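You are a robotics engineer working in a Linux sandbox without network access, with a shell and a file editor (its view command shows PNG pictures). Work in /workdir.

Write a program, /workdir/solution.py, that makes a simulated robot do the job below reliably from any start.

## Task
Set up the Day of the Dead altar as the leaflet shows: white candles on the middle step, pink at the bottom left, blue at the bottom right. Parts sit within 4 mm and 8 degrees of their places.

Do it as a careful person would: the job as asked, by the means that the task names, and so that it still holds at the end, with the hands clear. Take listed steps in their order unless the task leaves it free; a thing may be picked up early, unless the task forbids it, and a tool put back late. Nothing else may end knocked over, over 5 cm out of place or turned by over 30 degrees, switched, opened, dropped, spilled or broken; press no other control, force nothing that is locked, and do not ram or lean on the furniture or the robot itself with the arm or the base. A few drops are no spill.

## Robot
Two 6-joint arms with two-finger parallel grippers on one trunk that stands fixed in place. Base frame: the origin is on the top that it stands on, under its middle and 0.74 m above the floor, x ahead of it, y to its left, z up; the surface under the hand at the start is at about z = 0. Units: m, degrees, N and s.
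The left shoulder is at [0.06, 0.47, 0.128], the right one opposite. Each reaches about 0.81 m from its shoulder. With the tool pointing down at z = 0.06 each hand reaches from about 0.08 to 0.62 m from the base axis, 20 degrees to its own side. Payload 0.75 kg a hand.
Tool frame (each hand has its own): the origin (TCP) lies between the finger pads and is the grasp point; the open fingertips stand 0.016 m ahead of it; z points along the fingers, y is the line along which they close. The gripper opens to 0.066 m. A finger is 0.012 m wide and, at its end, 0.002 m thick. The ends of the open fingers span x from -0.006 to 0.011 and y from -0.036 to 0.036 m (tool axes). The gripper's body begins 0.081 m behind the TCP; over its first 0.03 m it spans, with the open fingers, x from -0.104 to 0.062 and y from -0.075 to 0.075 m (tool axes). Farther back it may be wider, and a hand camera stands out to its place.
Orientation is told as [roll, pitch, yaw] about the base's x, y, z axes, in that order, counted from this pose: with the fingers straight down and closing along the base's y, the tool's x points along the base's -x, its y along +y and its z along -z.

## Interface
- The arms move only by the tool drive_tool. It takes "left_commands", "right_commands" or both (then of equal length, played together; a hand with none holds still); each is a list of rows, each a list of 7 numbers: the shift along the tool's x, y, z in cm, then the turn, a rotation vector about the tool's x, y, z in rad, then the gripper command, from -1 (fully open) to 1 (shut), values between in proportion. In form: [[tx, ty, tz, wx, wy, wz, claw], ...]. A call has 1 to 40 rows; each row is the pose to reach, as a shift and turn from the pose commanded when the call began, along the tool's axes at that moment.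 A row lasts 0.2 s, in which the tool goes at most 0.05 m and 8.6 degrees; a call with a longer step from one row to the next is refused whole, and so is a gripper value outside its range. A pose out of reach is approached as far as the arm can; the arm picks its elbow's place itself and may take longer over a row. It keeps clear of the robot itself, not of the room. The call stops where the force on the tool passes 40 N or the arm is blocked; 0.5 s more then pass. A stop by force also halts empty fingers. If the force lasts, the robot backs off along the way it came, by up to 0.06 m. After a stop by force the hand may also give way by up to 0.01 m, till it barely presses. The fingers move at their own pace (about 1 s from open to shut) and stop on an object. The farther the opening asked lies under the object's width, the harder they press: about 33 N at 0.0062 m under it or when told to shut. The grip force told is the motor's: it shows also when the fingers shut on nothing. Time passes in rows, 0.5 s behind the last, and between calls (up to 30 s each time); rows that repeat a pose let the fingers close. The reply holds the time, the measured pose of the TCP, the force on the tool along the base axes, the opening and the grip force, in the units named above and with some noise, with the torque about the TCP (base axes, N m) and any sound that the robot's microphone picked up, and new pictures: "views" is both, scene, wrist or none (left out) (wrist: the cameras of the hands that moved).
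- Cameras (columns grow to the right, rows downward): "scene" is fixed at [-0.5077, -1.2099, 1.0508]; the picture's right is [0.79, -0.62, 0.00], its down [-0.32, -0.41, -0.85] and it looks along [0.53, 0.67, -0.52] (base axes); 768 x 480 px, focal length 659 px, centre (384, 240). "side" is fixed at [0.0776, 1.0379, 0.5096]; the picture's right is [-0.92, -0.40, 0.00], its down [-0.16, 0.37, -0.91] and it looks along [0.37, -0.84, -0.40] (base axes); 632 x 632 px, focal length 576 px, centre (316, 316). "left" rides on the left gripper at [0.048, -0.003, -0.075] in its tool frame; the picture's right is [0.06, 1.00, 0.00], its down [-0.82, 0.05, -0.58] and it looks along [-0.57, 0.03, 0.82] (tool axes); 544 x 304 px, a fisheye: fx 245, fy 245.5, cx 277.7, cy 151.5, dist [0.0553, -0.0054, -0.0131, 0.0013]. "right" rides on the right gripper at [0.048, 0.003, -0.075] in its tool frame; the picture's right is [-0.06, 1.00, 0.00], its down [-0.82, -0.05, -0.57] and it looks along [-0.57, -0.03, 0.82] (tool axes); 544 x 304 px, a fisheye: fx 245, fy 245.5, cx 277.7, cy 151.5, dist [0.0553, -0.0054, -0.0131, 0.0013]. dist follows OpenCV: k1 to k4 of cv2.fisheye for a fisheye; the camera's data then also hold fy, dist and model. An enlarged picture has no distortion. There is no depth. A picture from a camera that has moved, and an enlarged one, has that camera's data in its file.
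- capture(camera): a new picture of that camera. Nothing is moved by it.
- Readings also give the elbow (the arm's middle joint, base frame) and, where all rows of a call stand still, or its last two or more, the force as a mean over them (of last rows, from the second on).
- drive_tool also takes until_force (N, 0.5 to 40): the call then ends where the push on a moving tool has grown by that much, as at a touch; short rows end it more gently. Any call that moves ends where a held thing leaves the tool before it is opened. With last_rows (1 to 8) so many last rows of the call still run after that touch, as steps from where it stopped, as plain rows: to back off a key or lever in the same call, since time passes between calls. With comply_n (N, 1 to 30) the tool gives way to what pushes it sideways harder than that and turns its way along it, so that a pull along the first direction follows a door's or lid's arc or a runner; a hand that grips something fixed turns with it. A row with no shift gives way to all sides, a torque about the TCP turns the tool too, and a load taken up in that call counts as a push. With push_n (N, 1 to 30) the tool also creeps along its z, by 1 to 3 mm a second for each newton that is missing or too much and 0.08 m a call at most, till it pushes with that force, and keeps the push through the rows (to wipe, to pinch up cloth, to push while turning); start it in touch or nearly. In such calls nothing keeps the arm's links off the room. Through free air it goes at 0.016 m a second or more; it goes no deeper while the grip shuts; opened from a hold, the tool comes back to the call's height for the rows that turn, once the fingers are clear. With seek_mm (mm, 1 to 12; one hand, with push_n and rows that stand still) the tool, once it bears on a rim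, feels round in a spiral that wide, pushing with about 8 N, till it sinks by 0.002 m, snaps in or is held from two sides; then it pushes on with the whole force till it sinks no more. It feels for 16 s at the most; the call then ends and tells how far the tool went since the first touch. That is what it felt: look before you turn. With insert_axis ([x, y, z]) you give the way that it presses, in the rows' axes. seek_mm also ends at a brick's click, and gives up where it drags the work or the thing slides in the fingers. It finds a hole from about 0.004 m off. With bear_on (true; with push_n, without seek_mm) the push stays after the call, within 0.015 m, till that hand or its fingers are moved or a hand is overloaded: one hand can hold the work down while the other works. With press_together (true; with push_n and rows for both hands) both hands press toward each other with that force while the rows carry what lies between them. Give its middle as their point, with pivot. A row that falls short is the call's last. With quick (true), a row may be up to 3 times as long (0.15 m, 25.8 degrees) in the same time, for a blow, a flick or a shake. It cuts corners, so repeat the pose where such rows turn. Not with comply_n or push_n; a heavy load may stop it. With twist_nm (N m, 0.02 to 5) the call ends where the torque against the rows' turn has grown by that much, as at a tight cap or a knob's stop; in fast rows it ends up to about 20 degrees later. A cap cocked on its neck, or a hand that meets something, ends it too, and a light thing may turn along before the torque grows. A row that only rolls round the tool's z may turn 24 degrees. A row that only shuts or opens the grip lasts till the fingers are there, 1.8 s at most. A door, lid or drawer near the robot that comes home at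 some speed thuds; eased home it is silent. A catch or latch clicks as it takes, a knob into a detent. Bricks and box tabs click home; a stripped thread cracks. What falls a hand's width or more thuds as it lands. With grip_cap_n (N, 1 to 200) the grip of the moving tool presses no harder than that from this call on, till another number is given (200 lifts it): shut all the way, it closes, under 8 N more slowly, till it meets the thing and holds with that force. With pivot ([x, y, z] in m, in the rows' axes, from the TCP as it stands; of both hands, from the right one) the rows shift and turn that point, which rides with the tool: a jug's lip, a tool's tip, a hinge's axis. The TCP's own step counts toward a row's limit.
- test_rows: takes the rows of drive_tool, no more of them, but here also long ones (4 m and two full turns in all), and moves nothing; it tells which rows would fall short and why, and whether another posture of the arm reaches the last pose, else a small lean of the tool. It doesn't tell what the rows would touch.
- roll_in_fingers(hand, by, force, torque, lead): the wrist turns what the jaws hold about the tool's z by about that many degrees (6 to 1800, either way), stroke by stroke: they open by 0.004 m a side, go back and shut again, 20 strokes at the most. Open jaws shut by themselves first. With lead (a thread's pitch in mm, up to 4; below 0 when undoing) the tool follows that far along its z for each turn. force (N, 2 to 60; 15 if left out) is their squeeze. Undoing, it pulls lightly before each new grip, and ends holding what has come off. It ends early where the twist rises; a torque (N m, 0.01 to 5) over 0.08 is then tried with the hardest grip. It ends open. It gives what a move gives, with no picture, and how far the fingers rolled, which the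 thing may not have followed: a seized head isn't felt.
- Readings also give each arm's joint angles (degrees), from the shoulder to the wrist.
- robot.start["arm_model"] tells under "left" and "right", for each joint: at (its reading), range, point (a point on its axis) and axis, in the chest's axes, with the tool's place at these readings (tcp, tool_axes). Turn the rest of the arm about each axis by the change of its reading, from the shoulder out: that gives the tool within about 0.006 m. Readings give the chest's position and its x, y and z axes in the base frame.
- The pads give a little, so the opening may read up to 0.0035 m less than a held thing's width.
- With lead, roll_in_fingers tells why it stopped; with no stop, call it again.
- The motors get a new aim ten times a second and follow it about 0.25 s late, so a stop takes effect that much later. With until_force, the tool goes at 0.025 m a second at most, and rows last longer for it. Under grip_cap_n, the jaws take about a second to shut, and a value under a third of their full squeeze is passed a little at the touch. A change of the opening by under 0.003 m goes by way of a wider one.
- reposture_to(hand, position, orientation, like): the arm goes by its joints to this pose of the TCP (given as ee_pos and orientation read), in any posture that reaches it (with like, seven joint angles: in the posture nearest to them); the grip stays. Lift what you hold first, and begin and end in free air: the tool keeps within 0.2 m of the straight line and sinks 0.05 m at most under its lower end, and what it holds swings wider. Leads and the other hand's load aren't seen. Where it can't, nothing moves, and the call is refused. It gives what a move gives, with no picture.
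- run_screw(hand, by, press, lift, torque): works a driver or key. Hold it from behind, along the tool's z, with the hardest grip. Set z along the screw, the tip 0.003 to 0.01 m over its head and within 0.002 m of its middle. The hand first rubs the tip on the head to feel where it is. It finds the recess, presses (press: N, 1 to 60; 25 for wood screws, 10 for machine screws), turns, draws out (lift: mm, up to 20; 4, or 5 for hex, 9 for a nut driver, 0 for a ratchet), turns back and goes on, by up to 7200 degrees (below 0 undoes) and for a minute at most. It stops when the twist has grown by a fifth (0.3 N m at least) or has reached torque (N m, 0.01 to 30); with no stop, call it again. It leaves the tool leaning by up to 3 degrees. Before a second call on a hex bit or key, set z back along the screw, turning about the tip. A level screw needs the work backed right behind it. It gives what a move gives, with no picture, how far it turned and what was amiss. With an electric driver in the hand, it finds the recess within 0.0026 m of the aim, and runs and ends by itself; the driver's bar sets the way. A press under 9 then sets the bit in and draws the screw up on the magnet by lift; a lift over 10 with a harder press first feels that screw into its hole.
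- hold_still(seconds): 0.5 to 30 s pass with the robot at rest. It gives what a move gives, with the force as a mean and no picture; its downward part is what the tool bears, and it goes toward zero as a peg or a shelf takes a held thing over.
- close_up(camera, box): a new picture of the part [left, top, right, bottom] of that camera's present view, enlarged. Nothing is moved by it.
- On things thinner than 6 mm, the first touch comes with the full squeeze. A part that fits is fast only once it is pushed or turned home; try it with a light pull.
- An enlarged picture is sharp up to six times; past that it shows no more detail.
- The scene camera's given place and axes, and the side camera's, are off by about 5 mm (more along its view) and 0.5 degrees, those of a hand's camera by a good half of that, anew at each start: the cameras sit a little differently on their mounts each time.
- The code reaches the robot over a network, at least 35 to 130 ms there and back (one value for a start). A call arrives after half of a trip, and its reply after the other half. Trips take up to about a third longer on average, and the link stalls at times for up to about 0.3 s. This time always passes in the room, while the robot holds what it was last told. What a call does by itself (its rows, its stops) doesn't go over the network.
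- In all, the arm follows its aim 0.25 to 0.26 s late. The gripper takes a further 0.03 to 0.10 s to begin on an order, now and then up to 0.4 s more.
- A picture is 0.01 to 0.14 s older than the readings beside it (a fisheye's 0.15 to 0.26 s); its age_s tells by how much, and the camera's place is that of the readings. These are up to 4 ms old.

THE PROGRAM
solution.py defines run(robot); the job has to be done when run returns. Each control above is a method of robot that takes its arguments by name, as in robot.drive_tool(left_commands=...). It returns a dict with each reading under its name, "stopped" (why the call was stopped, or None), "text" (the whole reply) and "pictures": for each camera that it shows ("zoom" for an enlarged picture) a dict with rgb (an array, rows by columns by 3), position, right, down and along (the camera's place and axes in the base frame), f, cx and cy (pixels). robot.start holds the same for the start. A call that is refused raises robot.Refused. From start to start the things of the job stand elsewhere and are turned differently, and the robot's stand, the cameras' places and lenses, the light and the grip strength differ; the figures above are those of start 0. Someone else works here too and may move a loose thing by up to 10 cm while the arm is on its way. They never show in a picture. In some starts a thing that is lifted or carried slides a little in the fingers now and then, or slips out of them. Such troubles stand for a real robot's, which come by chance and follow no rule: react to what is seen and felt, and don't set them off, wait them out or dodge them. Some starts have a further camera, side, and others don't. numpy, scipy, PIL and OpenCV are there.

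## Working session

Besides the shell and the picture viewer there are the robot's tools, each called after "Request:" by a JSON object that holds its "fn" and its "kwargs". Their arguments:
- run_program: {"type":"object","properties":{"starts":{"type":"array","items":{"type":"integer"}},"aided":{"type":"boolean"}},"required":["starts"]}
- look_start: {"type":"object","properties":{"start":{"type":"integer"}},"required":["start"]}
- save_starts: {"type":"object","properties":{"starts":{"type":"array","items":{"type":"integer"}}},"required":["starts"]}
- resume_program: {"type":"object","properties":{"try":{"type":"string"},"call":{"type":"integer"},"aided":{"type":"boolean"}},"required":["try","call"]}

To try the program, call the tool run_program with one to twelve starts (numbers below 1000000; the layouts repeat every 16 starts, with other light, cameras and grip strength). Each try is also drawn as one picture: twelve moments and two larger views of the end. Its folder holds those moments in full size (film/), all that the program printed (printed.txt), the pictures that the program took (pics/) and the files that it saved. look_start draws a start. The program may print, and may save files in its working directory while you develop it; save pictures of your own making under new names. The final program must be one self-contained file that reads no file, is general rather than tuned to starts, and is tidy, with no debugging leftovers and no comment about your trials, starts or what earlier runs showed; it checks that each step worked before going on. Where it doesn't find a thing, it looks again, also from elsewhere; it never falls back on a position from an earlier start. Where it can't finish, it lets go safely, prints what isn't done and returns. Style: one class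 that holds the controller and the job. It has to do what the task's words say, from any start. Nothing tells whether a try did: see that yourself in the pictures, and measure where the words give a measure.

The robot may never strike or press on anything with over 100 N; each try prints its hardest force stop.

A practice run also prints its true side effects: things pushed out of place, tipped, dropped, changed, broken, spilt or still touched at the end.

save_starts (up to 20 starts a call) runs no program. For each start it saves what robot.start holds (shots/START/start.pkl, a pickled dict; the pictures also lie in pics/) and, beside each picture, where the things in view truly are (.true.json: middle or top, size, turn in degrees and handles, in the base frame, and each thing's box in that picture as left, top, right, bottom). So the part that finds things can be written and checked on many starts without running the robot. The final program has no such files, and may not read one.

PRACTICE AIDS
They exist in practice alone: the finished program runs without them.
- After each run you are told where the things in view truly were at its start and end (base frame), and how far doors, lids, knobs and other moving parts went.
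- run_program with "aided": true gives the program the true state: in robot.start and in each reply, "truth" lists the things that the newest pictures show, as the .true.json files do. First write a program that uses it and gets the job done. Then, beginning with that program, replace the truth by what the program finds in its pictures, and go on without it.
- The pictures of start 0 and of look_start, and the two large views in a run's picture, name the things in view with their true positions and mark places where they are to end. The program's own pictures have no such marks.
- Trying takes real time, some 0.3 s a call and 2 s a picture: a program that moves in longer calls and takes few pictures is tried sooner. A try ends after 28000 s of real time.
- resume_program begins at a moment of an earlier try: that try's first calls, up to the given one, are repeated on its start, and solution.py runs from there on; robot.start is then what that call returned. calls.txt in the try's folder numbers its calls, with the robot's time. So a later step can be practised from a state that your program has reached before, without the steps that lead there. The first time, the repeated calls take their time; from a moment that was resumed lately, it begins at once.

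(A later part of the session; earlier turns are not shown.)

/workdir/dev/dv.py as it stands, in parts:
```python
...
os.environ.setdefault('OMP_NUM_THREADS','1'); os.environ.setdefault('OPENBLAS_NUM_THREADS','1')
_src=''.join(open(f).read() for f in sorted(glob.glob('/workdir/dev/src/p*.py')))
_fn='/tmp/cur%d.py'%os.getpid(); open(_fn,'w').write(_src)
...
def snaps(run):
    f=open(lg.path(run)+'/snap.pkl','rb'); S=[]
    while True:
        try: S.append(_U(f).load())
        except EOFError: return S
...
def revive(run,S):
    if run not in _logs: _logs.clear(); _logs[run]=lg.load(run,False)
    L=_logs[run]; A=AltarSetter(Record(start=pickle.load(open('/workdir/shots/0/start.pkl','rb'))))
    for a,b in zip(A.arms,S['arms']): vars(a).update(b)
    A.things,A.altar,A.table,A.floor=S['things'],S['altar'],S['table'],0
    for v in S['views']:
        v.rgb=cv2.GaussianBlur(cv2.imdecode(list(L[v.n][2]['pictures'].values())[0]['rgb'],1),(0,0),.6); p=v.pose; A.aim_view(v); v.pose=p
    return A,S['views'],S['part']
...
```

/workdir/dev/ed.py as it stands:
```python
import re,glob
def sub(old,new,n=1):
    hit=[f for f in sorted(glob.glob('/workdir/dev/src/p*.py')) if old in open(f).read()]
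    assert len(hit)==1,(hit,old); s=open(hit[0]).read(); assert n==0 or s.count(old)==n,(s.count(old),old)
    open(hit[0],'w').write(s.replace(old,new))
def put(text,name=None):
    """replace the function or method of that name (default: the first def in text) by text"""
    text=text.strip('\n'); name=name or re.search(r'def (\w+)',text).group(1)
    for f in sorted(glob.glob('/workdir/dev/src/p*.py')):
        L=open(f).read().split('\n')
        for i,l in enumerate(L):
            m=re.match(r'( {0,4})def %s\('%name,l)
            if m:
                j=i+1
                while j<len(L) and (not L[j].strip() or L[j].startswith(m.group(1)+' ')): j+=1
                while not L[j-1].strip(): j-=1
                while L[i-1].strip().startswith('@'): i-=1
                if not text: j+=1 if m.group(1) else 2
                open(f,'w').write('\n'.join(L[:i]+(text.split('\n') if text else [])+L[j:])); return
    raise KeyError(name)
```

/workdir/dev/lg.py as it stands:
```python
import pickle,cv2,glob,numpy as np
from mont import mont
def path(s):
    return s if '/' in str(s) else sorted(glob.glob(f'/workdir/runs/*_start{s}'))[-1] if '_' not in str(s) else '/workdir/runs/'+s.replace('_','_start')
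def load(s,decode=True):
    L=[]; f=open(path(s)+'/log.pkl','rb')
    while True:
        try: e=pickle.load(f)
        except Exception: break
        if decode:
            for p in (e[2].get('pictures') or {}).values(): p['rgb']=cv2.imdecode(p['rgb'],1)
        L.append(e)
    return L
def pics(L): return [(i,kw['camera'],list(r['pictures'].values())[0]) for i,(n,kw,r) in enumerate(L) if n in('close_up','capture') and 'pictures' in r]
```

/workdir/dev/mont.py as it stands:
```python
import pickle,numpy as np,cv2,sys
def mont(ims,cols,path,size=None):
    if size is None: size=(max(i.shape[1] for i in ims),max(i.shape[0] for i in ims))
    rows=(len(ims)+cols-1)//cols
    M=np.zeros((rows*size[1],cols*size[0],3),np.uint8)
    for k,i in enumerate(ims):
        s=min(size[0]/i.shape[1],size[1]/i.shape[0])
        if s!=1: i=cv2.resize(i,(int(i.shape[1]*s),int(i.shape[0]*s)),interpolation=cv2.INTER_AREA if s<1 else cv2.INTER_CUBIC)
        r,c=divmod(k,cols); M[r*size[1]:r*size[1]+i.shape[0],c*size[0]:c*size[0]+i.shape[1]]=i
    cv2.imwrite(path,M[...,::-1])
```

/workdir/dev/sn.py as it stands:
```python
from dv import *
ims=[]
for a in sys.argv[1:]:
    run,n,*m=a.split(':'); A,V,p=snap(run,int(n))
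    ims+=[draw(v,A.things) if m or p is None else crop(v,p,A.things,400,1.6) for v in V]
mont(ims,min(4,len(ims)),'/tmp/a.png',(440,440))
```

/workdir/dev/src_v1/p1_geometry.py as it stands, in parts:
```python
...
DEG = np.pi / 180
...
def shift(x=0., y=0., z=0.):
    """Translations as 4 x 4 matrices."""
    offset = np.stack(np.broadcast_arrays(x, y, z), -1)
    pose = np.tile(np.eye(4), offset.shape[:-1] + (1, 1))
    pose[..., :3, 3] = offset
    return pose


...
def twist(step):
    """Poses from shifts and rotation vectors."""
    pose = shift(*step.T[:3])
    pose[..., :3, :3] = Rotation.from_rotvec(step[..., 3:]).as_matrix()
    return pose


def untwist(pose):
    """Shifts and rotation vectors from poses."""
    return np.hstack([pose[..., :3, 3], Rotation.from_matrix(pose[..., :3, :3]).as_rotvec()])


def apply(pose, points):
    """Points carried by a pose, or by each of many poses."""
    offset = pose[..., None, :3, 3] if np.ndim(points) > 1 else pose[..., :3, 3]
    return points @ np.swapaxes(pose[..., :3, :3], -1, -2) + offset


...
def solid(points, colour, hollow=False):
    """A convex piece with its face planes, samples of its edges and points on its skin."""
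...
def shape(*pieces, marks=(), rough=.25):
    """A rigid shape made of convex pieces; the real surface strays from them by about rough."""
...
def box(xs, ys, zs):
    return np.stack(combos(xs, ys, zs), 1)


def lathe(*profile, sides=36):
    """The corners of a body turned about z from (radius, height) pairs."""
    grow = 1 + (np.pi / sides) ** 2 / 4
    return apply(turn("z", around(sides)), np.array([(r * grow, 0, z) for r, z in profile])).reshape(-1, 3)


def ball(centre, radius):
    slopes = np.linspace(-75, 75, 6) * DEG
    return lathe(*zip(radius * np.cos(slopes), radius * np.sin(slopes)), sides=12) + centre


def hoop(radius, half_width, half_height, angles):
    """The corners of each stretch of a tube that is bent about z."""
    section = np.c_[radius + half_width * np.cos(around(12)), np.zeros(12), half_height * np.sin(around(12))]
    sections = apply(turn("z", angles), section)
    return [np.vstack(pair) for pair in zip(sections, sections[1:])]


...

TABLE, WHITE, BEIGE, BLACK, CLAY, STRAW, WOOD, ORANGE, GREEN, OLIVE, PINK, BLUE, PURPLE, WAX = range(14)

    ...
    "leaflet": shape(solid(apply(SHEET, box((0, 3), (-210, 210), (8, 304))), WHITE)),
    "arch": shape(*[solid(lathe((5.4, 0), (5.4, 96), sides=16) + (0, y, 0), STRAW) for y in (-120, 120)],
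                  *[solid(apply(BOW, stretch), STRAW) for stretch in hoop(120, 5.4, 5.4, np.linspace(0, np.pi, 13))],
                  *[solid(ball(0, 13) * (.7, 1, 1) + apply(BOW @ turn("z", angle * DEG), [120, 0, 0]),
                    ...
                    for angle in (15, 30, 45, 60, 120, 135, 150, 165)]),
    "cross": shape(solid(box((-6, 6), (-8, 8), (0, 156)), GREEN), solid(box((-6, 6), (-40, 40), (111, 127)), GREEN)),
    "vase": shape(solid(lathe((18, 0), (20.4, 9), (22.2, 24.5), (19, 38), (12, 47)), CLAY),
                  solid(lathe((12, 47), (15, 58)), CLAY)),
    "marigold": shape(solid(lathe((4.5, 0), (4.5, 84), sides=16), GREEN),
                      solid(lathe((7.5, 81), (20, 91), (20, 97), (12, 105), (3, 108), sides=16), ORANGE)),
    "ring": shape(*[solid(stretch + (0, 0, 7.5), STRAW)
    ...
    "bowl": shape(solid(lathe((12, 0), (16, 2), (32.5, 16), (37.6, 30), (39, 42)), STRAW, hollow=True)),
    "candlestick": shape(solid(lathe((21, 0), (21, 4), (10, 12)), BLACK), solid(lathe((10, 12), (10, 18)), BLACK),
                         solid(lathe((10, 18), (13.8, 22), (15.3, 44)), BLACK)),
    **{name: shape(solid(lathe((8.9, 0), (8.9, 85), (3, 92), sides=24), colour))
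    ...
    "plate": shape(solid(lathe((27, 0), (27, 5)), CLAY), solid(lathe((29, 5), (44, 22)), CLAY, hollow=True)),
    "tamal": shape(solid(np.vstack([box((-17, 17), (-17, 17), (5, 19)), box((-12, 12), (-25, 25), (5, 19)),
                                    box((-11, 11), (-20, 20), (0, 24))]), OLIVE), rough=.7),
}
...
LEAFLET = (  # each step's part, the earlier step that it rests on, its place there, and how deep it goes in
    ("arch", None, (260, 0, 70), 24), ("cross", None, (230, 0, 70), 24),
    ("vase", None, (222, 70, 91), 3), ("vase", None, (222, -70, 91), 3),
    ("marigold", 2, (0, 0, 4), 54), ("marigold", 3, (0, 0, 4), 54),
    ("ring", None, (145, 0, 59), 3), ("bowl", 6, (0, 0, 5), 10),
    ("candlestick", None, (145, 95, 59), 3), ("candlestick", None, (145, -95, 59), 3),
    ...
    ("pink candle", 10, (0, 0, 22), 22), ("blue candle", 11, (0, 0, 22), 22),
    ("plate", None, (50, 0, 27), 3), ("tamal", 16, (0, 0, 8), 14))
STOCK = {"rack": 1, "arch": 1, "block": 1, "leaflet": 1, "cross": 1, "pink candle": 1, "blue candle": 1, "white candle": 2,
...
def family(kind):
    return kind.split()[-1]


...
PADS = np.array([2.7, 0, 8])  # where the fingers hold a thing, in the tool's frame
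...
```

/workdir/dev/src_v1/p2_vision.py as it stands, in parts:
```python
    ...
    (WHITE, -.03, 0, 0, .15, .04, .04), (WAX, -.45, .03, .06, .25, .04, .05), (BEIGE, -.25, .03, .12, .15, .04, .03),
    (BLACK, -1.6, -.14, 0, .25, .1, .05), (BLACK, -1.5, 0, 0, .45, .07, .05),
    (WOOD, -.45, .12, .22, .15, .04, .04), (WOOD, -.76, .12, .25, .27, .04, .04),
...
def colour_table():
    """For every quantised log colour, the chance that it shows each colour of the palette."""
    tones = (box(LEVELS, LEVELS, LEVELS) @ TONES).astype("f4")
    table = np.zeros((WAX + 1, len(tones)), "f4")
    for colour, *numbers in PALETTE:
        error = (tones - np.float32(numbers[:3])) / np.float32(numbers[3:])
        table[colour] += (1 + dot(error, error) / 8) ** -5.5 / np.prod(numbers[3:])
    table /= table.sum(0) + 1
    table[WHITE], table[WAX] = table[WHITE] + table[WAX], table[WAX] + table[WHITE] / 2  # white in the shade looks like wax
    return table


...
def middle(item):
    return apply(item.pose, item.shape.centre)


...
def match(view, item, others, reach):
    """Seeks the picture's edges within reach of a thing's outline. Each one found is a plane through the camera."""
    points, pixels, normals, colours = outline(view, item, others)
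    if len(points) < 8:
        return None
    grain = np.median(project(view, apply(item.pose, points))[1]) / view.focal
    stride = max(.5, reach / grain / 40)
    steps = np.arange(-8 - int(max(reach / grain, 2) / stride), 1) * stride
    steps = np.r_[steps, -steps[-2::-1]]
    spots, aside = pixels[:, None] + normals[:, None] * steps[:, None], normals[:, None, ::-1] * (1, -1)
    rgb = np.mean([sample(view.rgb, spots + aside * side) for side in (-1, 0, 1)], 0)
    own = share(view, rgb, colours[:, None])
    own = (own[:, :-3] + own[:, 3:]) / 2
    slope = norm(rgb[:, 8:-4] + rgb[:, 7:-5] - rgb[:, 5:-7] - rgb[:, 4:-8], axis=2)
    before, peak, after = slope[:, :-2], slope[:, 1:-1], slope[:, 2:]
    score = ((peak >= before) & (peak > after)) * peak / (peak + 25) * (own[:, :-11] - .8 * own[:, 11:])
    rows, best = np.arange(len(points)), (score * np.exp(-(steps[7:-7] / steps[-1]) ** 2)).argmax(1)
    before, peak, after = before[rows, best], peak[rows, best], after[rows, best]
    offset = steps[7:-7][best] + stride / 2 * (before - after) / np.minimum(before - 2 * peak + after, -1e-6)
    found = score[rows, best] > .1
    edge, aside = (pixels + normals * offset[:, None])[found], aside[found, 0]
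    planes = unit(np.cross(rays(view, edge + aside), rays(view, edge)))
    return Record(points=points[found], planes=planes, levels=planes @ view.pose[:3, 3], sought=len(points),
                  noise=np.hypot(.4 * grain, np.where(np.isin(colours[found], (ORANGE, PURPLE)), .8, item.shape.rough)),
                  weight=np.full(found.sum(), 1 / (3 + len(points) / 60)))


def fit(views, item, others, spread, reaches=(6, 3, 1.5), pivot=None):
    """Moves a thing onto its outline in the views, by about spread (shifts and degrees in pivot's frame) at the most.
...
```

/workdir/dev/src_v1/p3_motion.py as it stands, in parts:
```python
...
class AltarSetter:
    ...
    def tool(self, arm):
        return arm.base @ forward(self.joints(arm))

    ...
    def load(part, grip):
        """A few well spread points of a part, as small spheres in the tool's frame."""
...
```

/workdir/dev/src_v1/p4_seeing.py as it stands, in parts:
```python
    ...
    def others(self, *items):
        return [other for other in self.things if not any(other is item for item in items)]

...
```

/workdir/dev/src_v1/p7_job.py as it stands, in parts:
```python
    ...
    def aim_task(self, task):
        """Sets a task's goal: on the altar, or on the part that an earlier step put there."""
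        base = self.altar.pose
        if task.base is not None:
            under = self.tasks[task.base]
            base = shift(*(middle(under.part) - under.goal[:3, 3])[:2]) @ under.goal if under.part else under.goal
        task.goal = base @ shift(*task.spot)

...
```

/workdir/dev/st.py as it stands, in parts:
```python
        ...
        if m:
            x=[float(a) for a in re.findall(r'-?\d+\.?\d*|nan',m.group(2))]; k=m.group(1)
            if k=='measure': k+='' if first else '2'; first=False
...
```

View /tmp/a.png

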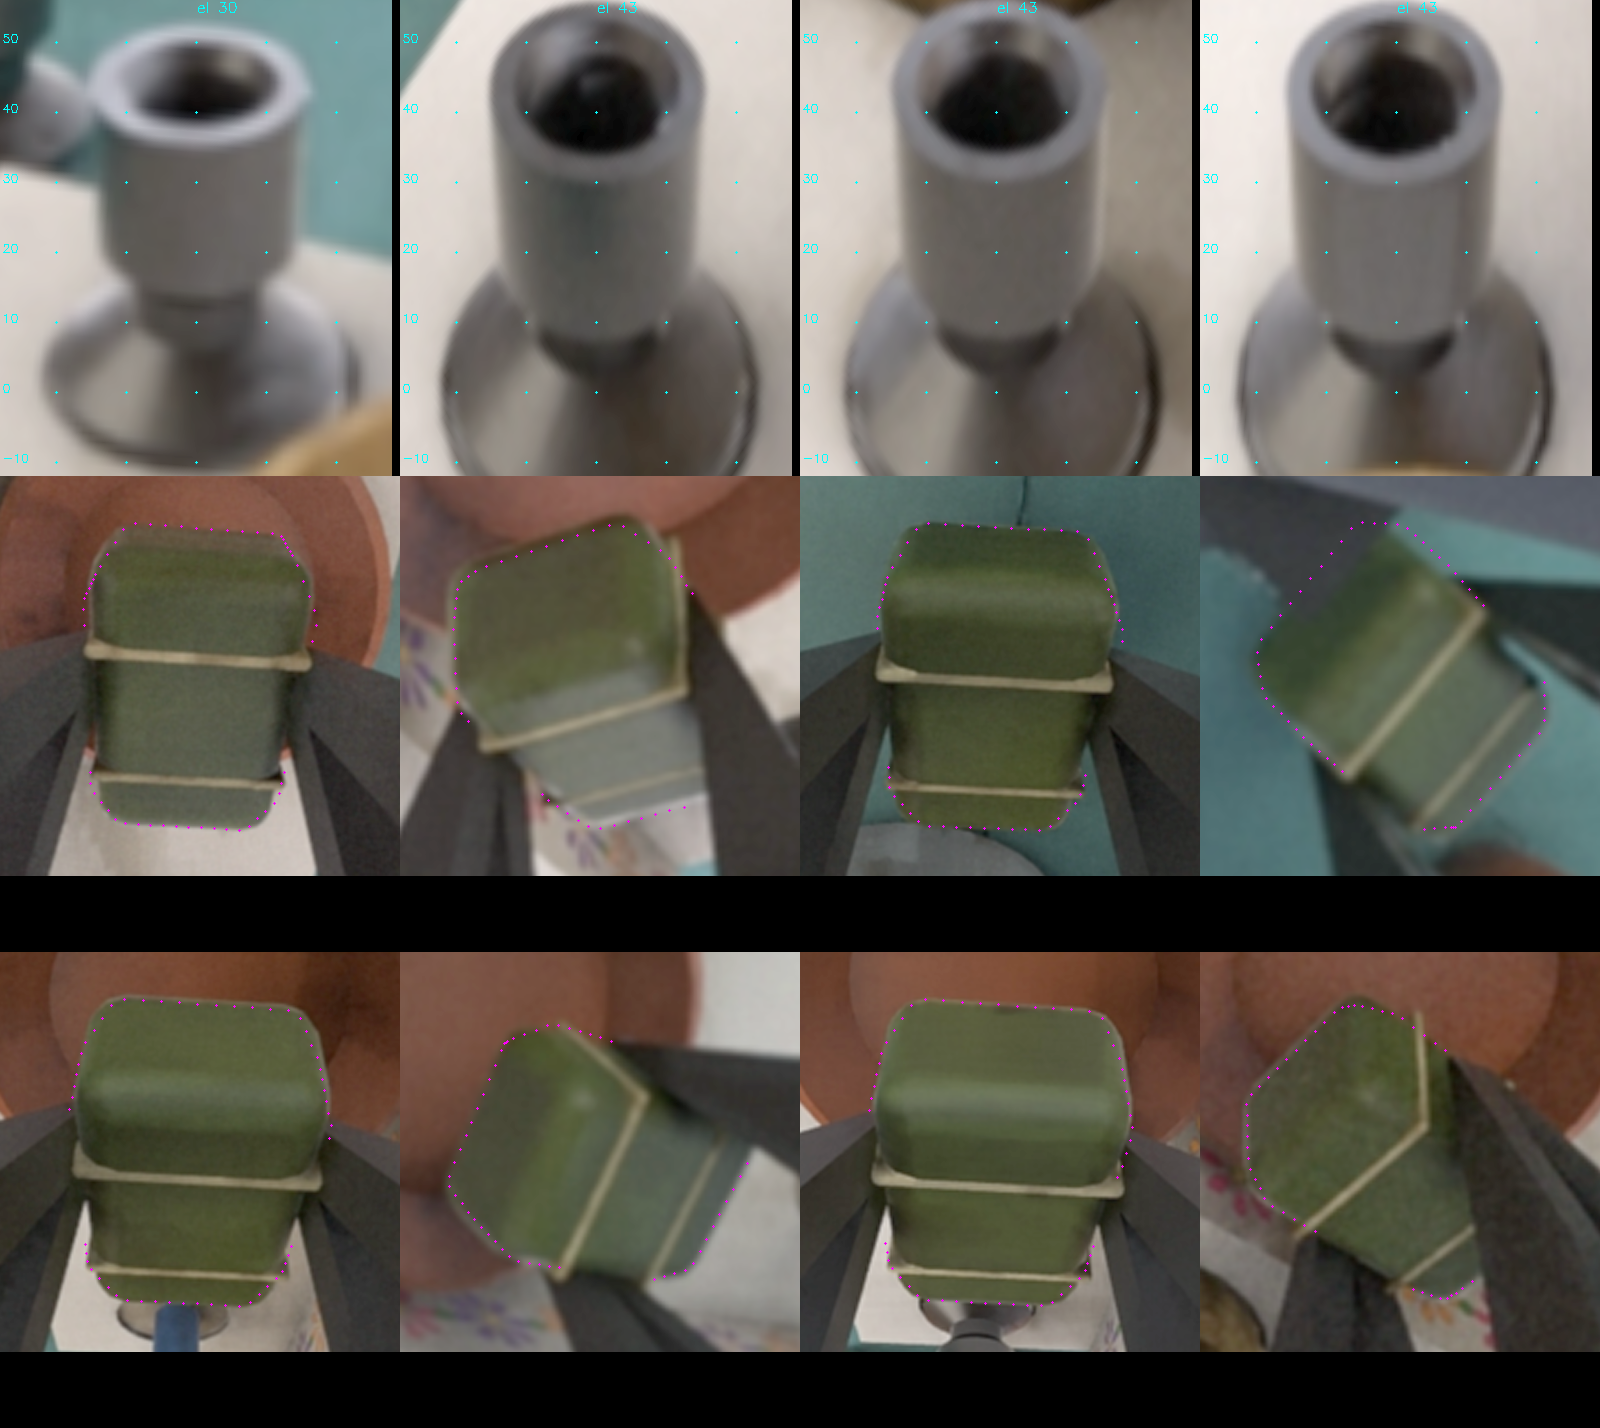

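```bash
cd /workdir/dev; cat > /tmp/e.py <<'EOF'
import sys; sys.path.insert(0,'/workdir/dev')
from ed import *
sub('PINK, BLUE, PURPLE, WAX = range(14)','PINK, BLUE, PURPLE, WAX, GLAZE = range(15)')
sub('''*[solid(lathe((5.4, 0), (5.4, 96), sides=16)''','''*[solid(lathe((5.5, 0), (5.5, 96), sides=16)''')
sub('hoop(120, 5.4, 5.4,','hoop(120, 5.5, 5.5,')
sub('(-8, 8), (0, 156))','(-8, 8), (0, 155))')
sub('''shape(solid(lathe((4.5, 0), (4.5, 84), sides=16), GREEN),
                      solid(lathe((7.5, 81), (20, 91), (20, 97), (12, 105), (3, 108), sides=16), ORANGE)),''',
'''shape(solid(lathe((3, 0), (4.5, 2), (4.5, 73), sides=16), GREEN),
                      solid(lathe((4.5, 73), (8, 81), sides=16), GREEN),
                      solid(lathe((11, 81), (20, 88), (20, 98), (14, 104), (7, 108), sides=16), ORANGE)),''')
sub('''(10, 12)), BLACK), solid(lathe((10, 12), (10, 18)), BLACK),
                         solid(lathe((10, 18), (13.8, 22), (15.3, 44)), BLACK)),''','''(9, 12)), GLAZE), solid(lathe((9, 12), (9, 18)), GLAZE),
                         solid(lathe((9, 18), (14.3, 22), (15, 44)), GLAZE)),''')
sub('''shape(solid(np.vstack([box((-17, 17), (-17, 17), (5, 19)), box((-12, 12), (-25, 25), (5, 19)),
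                                    box((-11, 11), (-20, 20), (0, 24))]), OLIVE), rough=.7),''',
'''shape(solid(np.vstack([ball(centre, 6) for centre in box((-11, 11), (-19, 19), (6, 18))]), OLIVE), rough=.5),''')
sub('("arch", None, (260, 0, 70), 24), ("cross", None, (230, 0, 70), 24)','("arch", None, (260, 0, 58), 36), ("cross", None, (230, 0, 58), 36)')
sub('("marigold", 2, (0, 0, 4), 54), ("marigold", 3, (0, 0, 4), 54)','("marigold", 2, (0, 0, 12), 46), ("marigold", 3, (0, 0, 12), 46)')
sub('("bowl", 6, (0, 0, 5), 10)','("bowl", 6, (0, 0, 8), 5)')
sub('("tamal", 16, (0, 0, 8), 14)','("tamal", 16, (0, 0, 10), 3)')
sub('np.zeros((WAX + 1,','np.zeros((GLAZE + 1,')
sub('''    return table
''','''    table[GLAZE] = table[BLACK] + .6 * (table[GLAZE] + table[WAX])  # the black glaze mirrors the sky
    return table
''')
sub('''    table[WHITE], table[WAX] = table[WHITE] + table[WAX], table[WAX] + table[WHITE] / 2  # white in the shade looks like wax
    table[GLAZE] = table[BLACK] + .6 * (table[GLAZE] + table[WAX])  # the black glaze mirrors the sky
''','''    white, grey = table[WHITE].copy(), table[WAX] + table[GLAZE]  # shaded white, wax and shiny glaze all look grey
    table[WHITE], table[WAX], table[GLAZE] = white + grey, grey + white / 2, table[BLACK] + .6 * grey
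''')
sub('(BLACK, -1.5, 0, 0, .45, .07, .05),','(BLACK, -1.5, 0, 0, .45, .07, .05), (GLAZE, -.6, -.03, -.12, .3, .05, .06),')
sub('(ORANGE, PURPLE)), .8,','(ORANGE, PURPLE)), 1.1,')
EOF
python /tmp/e.py; cat > q1.py <<'EOF'
# refit the recorded snaps: wide fits from the pose before the fit
from dv import *
import re
kinds=sys.argv[2:]; R={}
for run in [p.split('/')[-1].replace('start','') for p in sorted(glob.glob('/workdir/runs/%s_start*'%sys.argv[1]))]:
    last=None
    for S in snaps(run):
        w=S['words'][0].strip(); first=w!=last; last=w
        if S['part'] is None or family(S['part'].kind) not in kinds or not first: continue
        A,V,p=revive(run,S); x=np.array([float(a) for a in re.findall(r'-?\d+\.?\d*',S['words'][2])])
        if w=='measure':
            arm=[a for a in A.arms if a.held is p][0]; piv=A.tool(arm)@shift(*PADS)
            p.pose=p0=piv@inv(twist(x*[1,1,1,DEG,DEG,DEG]))@inv(piv)@p.pose
            out=[]
            for sp,rc in(((1,.5,1,1.5,1.5,1.5),(3,1.5,1)),((3,1,3,3,6,3),(8,4,2,1))):
                p.pose=p0; q=fit(V,p,A.others(p),sp,rc,piv)[0]; out+=[q,*untwist(inv(piv)@p.pose@inv(p0)@piv)/[1,1,1,DEG,DEG,DEG]]
            print(run,S['n'],p.kind,w,np.array(out[:7]),np.array(out[7:]))
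        elif w=='placed':
            goals=[]
            for t in A.tasks: A.aim_task(t)
            g=min([t.goal for t in A.tasks if t.kind==p.kind],key=lambda g:norm((g-p.pose)[:3,3]))
            if norm((g-p.pose)[:3,3])>40: continue
            p.pose=g; q=fit(V,p,A.others(p),(2,2,2,2,2,3),(5,2.5,1.2))[0]
            print(run,S['n'],p.kind,'   '+w,'%.2f'%q,middle(p)-apply(g,p.shape.centre),p.pose[:2,2]/DEG)
EOF
python q1.py 010 candlestick marigold tamal arch cross | sort -k3,4 -s
```

```text
010_16 84 arch    placed 0.79 [-0.09  0.3  -1.27] [ 0.1  -0.08]
010_21 85 arch    placed 0.79 [ 2.67 -0.04 -1.01] [ 1.74 -0.12]
010_23 97 arch    placed 0.78 [ 2.31  0.15 -0.87] [ 1.74 -0.23]
010_16 68 arch measure [ 0.82  0.08 -0.27 -0.39  0.7   0.33  0.07] [ 0.83  0.42 -0.35 -0.7   0.72  0.28  0.12]
010_21 69 arch measure [ 0.86  0.14  0.05 -0.52 -0.31  0.51 -0.03] [ 0.87  0.   -0.01  0.56 -0.47 -0.56 -0.24]
010_23 70 arch measure [ 0.86  0.18 -0.29 -0.33  0.63 -0.08 -0.19] [ 0.87  0.52 -0.31 -0.61  0.67 -0.22 -0.27]
010_16 260 candlestick    placed 0.88 [-0.25  0.61  0.53] [-0.28 -1.3 ]
010_16 282 candlestick    placed 0.89 [-0.89  0.64  0.75] [0.33 0.27]
010_16 303 candlestick    placed 0.78 [-0.17 -0.71  1.02] [0.49 1.16]
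010_16 320 candlestick    placed 0.93 [-0.63 -0.06  0.55] [ 0.38 -0.  ]
010_17 271 candlestick    placed 0.89 [-1.11 -0.68  2.57] [ 1.86 -0.78]
010_21 299 candlestick    placed 0.91 [0.14 0.82 0.94] [ 0.48 -0.61]
010_21 337 candlestick    placed 0.83 [-0.63 -0.21  2.74] [3.04 0.78]
010_21 373 candlestick    placed 0.86 [ 1.48 -1.02  1.29] [ 0.53 -0.67]
010_23 272 candlestick    placed 0.79 [-1.28  0.35  3.03] [1.66 0.34]
010_23 293 candlestick    placed 0.72 [0.13 0.79 0.52] [-1.67 -1.47]
010_23 313 candlestick    placed 0.81 [-1.26  0.78  1.09] [0.95 0.51]
010_23 333 candlestick    placed 0.90 [-0.26 -1.21  0.99] [0.36 0.31]
010_16 240 candlestick measure [ 0.66  0.16 -0.19 -0.81  0.24 -1.48 -0.09] [ 0.63  0.1  -0.16 -0.76  0.11  0.89 -0.1 ]
010_16 269 candlestick measure [ 0.66  1.5   0.14 -1.62 -0.08  0.2  -0.06] [ 0.69  2.68 -0.04 -2.58 -0.56 -2.15 -0.16]
010_16 292 candlestick measure [ 0.86  0.51  0.21 -0.29 -0.94  1.4  -0.19] [ 0.86  0.45  0.23 -0.17 -1.03  2.06 -0.38]
010_16 312 candlestick measure [ 0.81  0.03  0.03 -0.51 -0.04 -1.96 -0.06] [ 0.79  0.15  0.01 -0.54  0.   -2.54 -0.1 ]
010_17 251 candlestick measure [ 0.69 -1.06  0.07 -0.8   0.32  0.41 -0.03] [ 0.71 -0.81  0.13 -0.89  0.26 -3.2  -0.08]
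010_21 225 candlestick measure [ 0.81 -0.09  0.01 -0.34 -0.05 -1.1   0.03] [ 0.59 -2.06  0.15  2.13 -0.37  8.86  0.15]
010_21 284 candlestick measure [ 0.41 -0.26  0.06  1.06 -0.53 -0.73  0.02] [ 0.77 -1.86 -0.38  3.09  2.21 -5.41 -0.08]
010_21 308 candlestick measure [ 0.77  0.53 -0.09 -0.71 -0.43 -1.05  0.01] [ 0.78  0.97 -0.12 -1.15 -0.25 -0.61  0.08]
010_21 347 candlestick measure [ 0.86 -0.93 -0.05 -0.2   0.54  0.89  0.13] [ 0.87 -0.97 -0.06 -0.17  0.64  1.03 -0.04]
010_23 232 candlestick measure [ 0.5  -0.47 -0.15 -1.01 -0.02  0.22  0.01] [ 0.61  1.93  1.67 -0.02  3.52 -5.46 -0.35]
010_23 283 candlestick measure [ 0.52  0.66  0.23 -0.6   0.11  0.08 -0.22] [ 0.53  0.85  0.43 -0.85  0.66  0.73 -0.45]
010_23 302 candlestick measure [ 0.77 -0.67 -0.    0.11 -0.07 -0.23  0.01] [ 0.76 -0.71 -0.    0.15 -0.12 -0.2  -0.  ]
010_23 323 candlestick measure [ 0.91  0.03 -0.16 -0.03  0.45 -2.18  0.43] [ 0.91  0.03 -0.13  0.03  0.38 -2.5   0.63]
010_16 121 cross    placed 0.88 [ 0.12 -0.17 -0.84] [0.08 0.12]
010_17 105 cross    placed 0.95 [-0.28  0.53  0.04] [-0.01  0.22]
010_21 124 cross    placed 0.78 [-0.25  0.13  0.85] [0.03 0.01]
010_23 135 cross    placed 0.97 [ 0.39  0.24 -0.11] [ 0.06 -0.01]
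010_16 98 cross measure [ 0.8   0.47 -0.23 -2.27  0.89 -0.05  0.42] [ 0.8   0.48 -0.22 -2.33  0.88 -0.05  0.43]
010_17 89 cross measure [ 0.65 -0.27 -0.05 -0.59 -0.2  -0.06  0.11] [ 0.67  0.21  0.01 -2.45 -0.07  1.03  0.3 ]
010_21 97 cross measure [ 0.93 -0.58  0.06 -0.65 -0.27  0.02 -0.45] [ 0.94 -0.57  0.05 -0.69 -0.31  0.01 -0.48]
010_23 108 cross measure [ 0.82 -0.41 -0.09 -2.26 -0.42  0.2  -0.31] [ 0.83 -0.42 -0.13 -2.47 -0.11  0.14  0.04]
010_16 189 marigold    placed 0.61 [ 0.11  0.02 -0.89] [0.32 0.35]
010_17 158 marigold    placed 0.72 [0.5  1.83 0.6 ] [-0.08  0.47]
010_21 171 marigold    placed 0.00 [0. 0. 0.] [0. 0.]
010_23 200 marigold    placed 0.49 [ 0.45  0.51 -0.01] [0.4  0.29]
010_16 175 marigold measure [ 0.42 -0.14  0.08 -0.3  -0.03  0.44 -0.01] [ 0.71 -2.64 -0.   -5.61 -0.3   8.19 -0.39]
010_17 144 marigold measure [ 0.76  1.15  0.12  0.05 -0.08 -2.68  0.06] [ 0.78  2.7   0.17 -0.34 -0.19 -2.99 -0.01]
010_21 162 marigold measure [ 0.25  1.37  0.13 -0.35 -0.22  1.58  0.43] [ 0.38 -2.3   0.18 -4.08  0.12  7.27 -0.16]
010_23 187 marigold measure [ 0.21  0.1  -0.04  0.07 -0.23  0.2   0.34] [ 0.43 -2.93 -0.09 -6.21  0.24 10.11 -0.04]
010_16 441 tamal    placed 0.91 [-0.27  1.08 -0.89] [-0.32  0.27]
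010_17 392 tamal    placed 0.90 [-0.34  0.24  0.79] [-0.18  0.43]
010_21 512 tamal    placed 0.94 [-0.21 -0.74  0.27] [0.28 0.59]
010_23 470 tamal    placed 0.94 [ 0.64 -1.45 -0.21] [-0.35  0.75]
010_16 432 tamal measure [ 0.57 -0.66  0.28  0.46  0.1   1.16  0.58] [ 0.77 -4.42  0.01  2.85 -1.1   7.38 -0.67]
010_17 68 tamal measure [ 0.78 -0.93 -0.01  0.84  0.45  0.18  0.57] [ 0.77 -1.13 -0.13  1.2   1.39  0.97  1.08]
010_17 381 tamal measure [ 0.85  0.64 -0.41  0.46 -0.06 -0.28  0.11] [ 0.75  0.94 -0.69  0.36 -0.2  -0.96 -0.02]
010_21 503 tamal measure [ 0.93  0.14 -0.21  0.77  0.26  0.23  0.14] [ 0.83  0.76 -0.89 -0.73 -0.27  2.44 -0.18]
010_23 461 tamal measure [ 0.82 -0.03  0.01  0.76  0.07 -0.12  0.29] [ 0.82 -0.06 -0.07  2.1  -0.07 -5.26  0.45]
```

```bash
cd /workdir/dev; python sn.py 010_21:162 010_21:171:f 010_23:187 010_23:200 010_21:284 010_23:232 010_21:337 010_23:272
```

```text
(no output)
```

View /tmp/a.png

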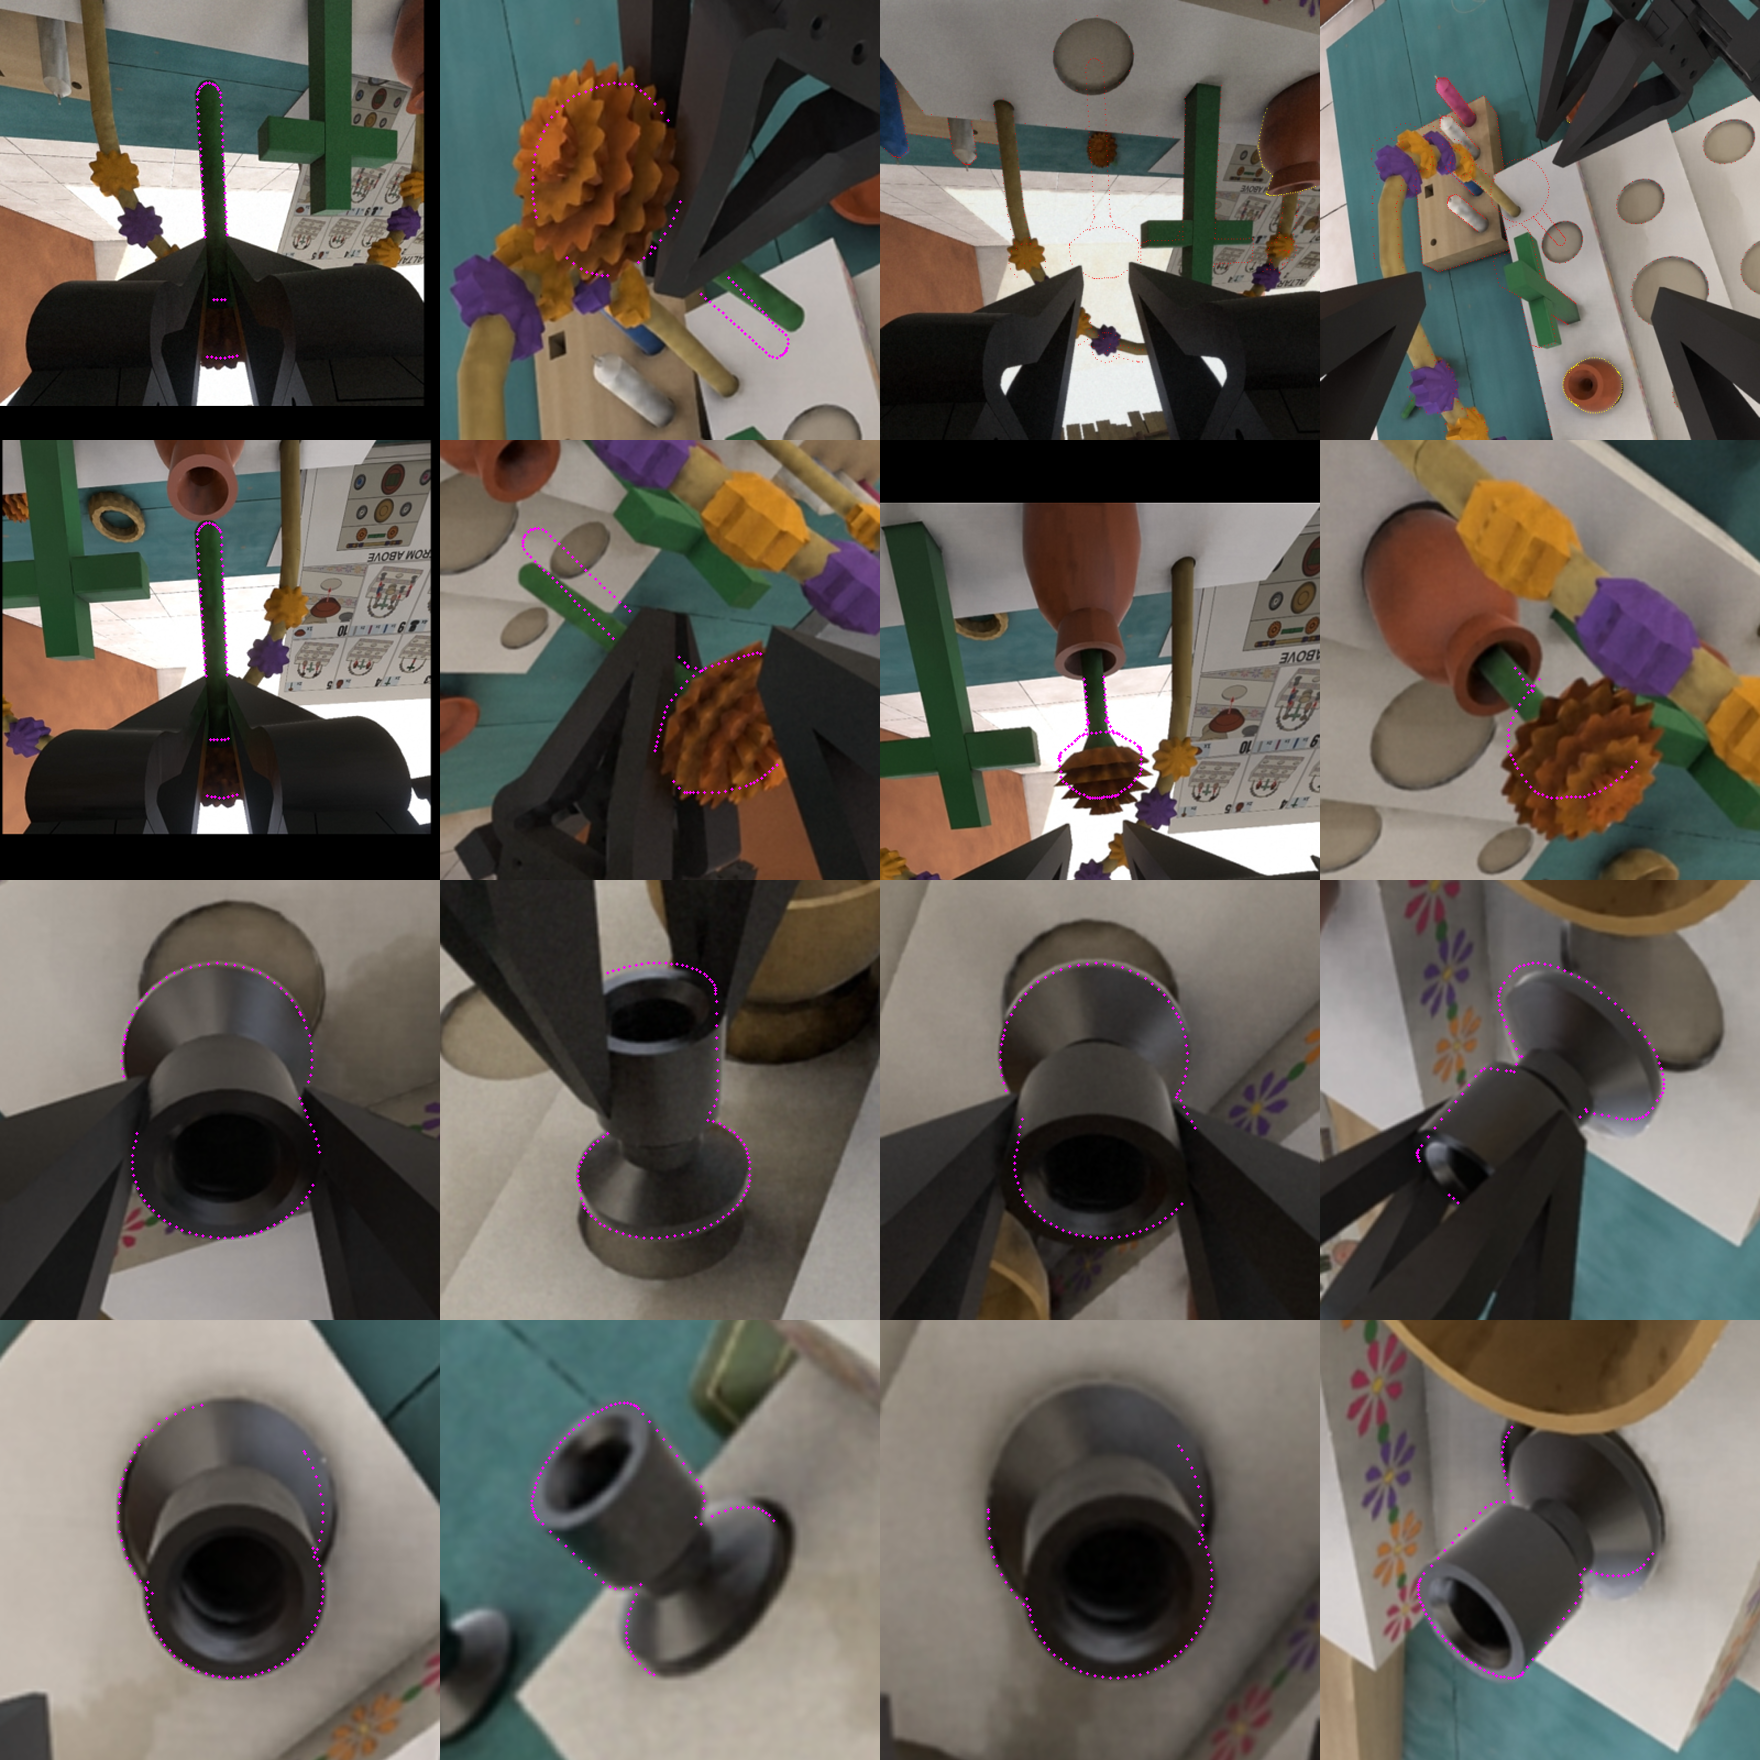

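```bash
cd /workdir/dev; cat > tr.py <<'EOF'
# true changes of things through an aided run
import sys,lg,numpy as np
np.set_printoptions(precision=0,suppress=True)
for run in sys.argv[1:]:
    L=lg.load(run,False); known=[]; print('==',run)
    for i,(n,kw,r) in enumerate(L):
        if 'left_ee_pos' in r: hands=np.array([r['left_ee_pos'],r['right_ee_pos']])*1000
        if i and n!='close_up': continue
        for t in r.get('truth') or []:
            c=np.array(t['centre'])*1000
            if not any(k==t['name'] and np.linalg.norm(c-p)<2.5 for k,p in known):
                d=np.linalg.norm(hands-c,axis=1).min()
                if i and c[2]<45 and (i>62 or t['name'] in [k for k,p in known[:16]]): print(i,t['name'],c,'tilt',t.get('tilt'),'hand %.0f'%d)
                elif i and t['name'] not in [k for k,p in known]: print(i,'new',t['name'],c,t.get('size'))
                known.append((t['name'],c))
EOF
python tr.py 010_16 010_17 010_21 010_23; grep "move \|TROUBLE\|!!" ../runs/010_start17/notes.txt | cut -c1-150
```

```text
== 010_16
== 010_17
67 clay candlestick [195. 297.  22.] tilt 0 hand 244
137 bud vase [365. 522.  21.] tilt 102 hand 431
== 010_21
156 bud vase [417. 345.  29.] tilt 0 hand 332
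170 paper marigold [657. 132.  14.] tilt 80 hand 372
== 010_23
107 paper marigold [ 574. -198.   14.] tilt 80 hand 316
59 168 move tamal left -14.47 True [203.13 225.28  11.72] 10.00
77 228 move arch left -15.51 True [416.26 342.93 115.74] 35.53
80 240 TROUBLE the arch is no longer where it was
80 240 move cross right -15.00 True [ 376.36 -362.93   82.94] 30.00
105 293 move vase left -14.52 True [ 44.87 214.39  29.57] 20.00
123 334 move vase left -20.13 True [304.3  454.4   29.39] 40.00
130 360 TROUBLE no free way for the left arm
132 396 move marigold right -25.97 True [ 197.52 -186.83   27.3 ] 70.00
158 468 move marigold right -26.13 True [511.72 -84.07  14.15] 80.00
159 472 TROUBLE no free way for the right arm
159 472 move ring left -33.64 True [312.33 295.81   8.63] 0.00
218 630 TROUBLE the ring does not go in
220 636 move bowl right -13.38 True [ 179.09 -328.84   21.1 ] 7.00
239 682 move candlestick left -13.29 True [134.57 267.15  22.86] 10.00
242 698 TROUBLE the candlestick is no longer where it was
242 698 move candlestick right -13.77 True [110.29  90.96  22.98] 10.00
271 752 move candlestick left -12.90 True [134.57 267.15  22.86] 10.00
274 765 TROUBLE the candlestick is no longer where it was
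274 765 move candlestick left -14.85 True [134.57 267.15  22.86] 20.00
277 772 TROUBLE the candlestick is no longer where it was
277 772 move white candle right -15.02 True [ 319.89 -272.33   52.74] 30.00
295 812 move white candle right -12.91 True [ 297.25 -369.93   53.51] 0.00
314 853 move pink candle right -15.49 True [ 286.01 -418.75   53.17] 30.00
335 900 move blue candle right -12.67 True [ 308.74 -321.27   51.66] 0.00
354 946 move plate left -25.09 True [ 103.03 -211.45   11.51] 40.00
372 992 move tamal left -26.69 True [ 20.26 121.51  13.21] 20.00
```

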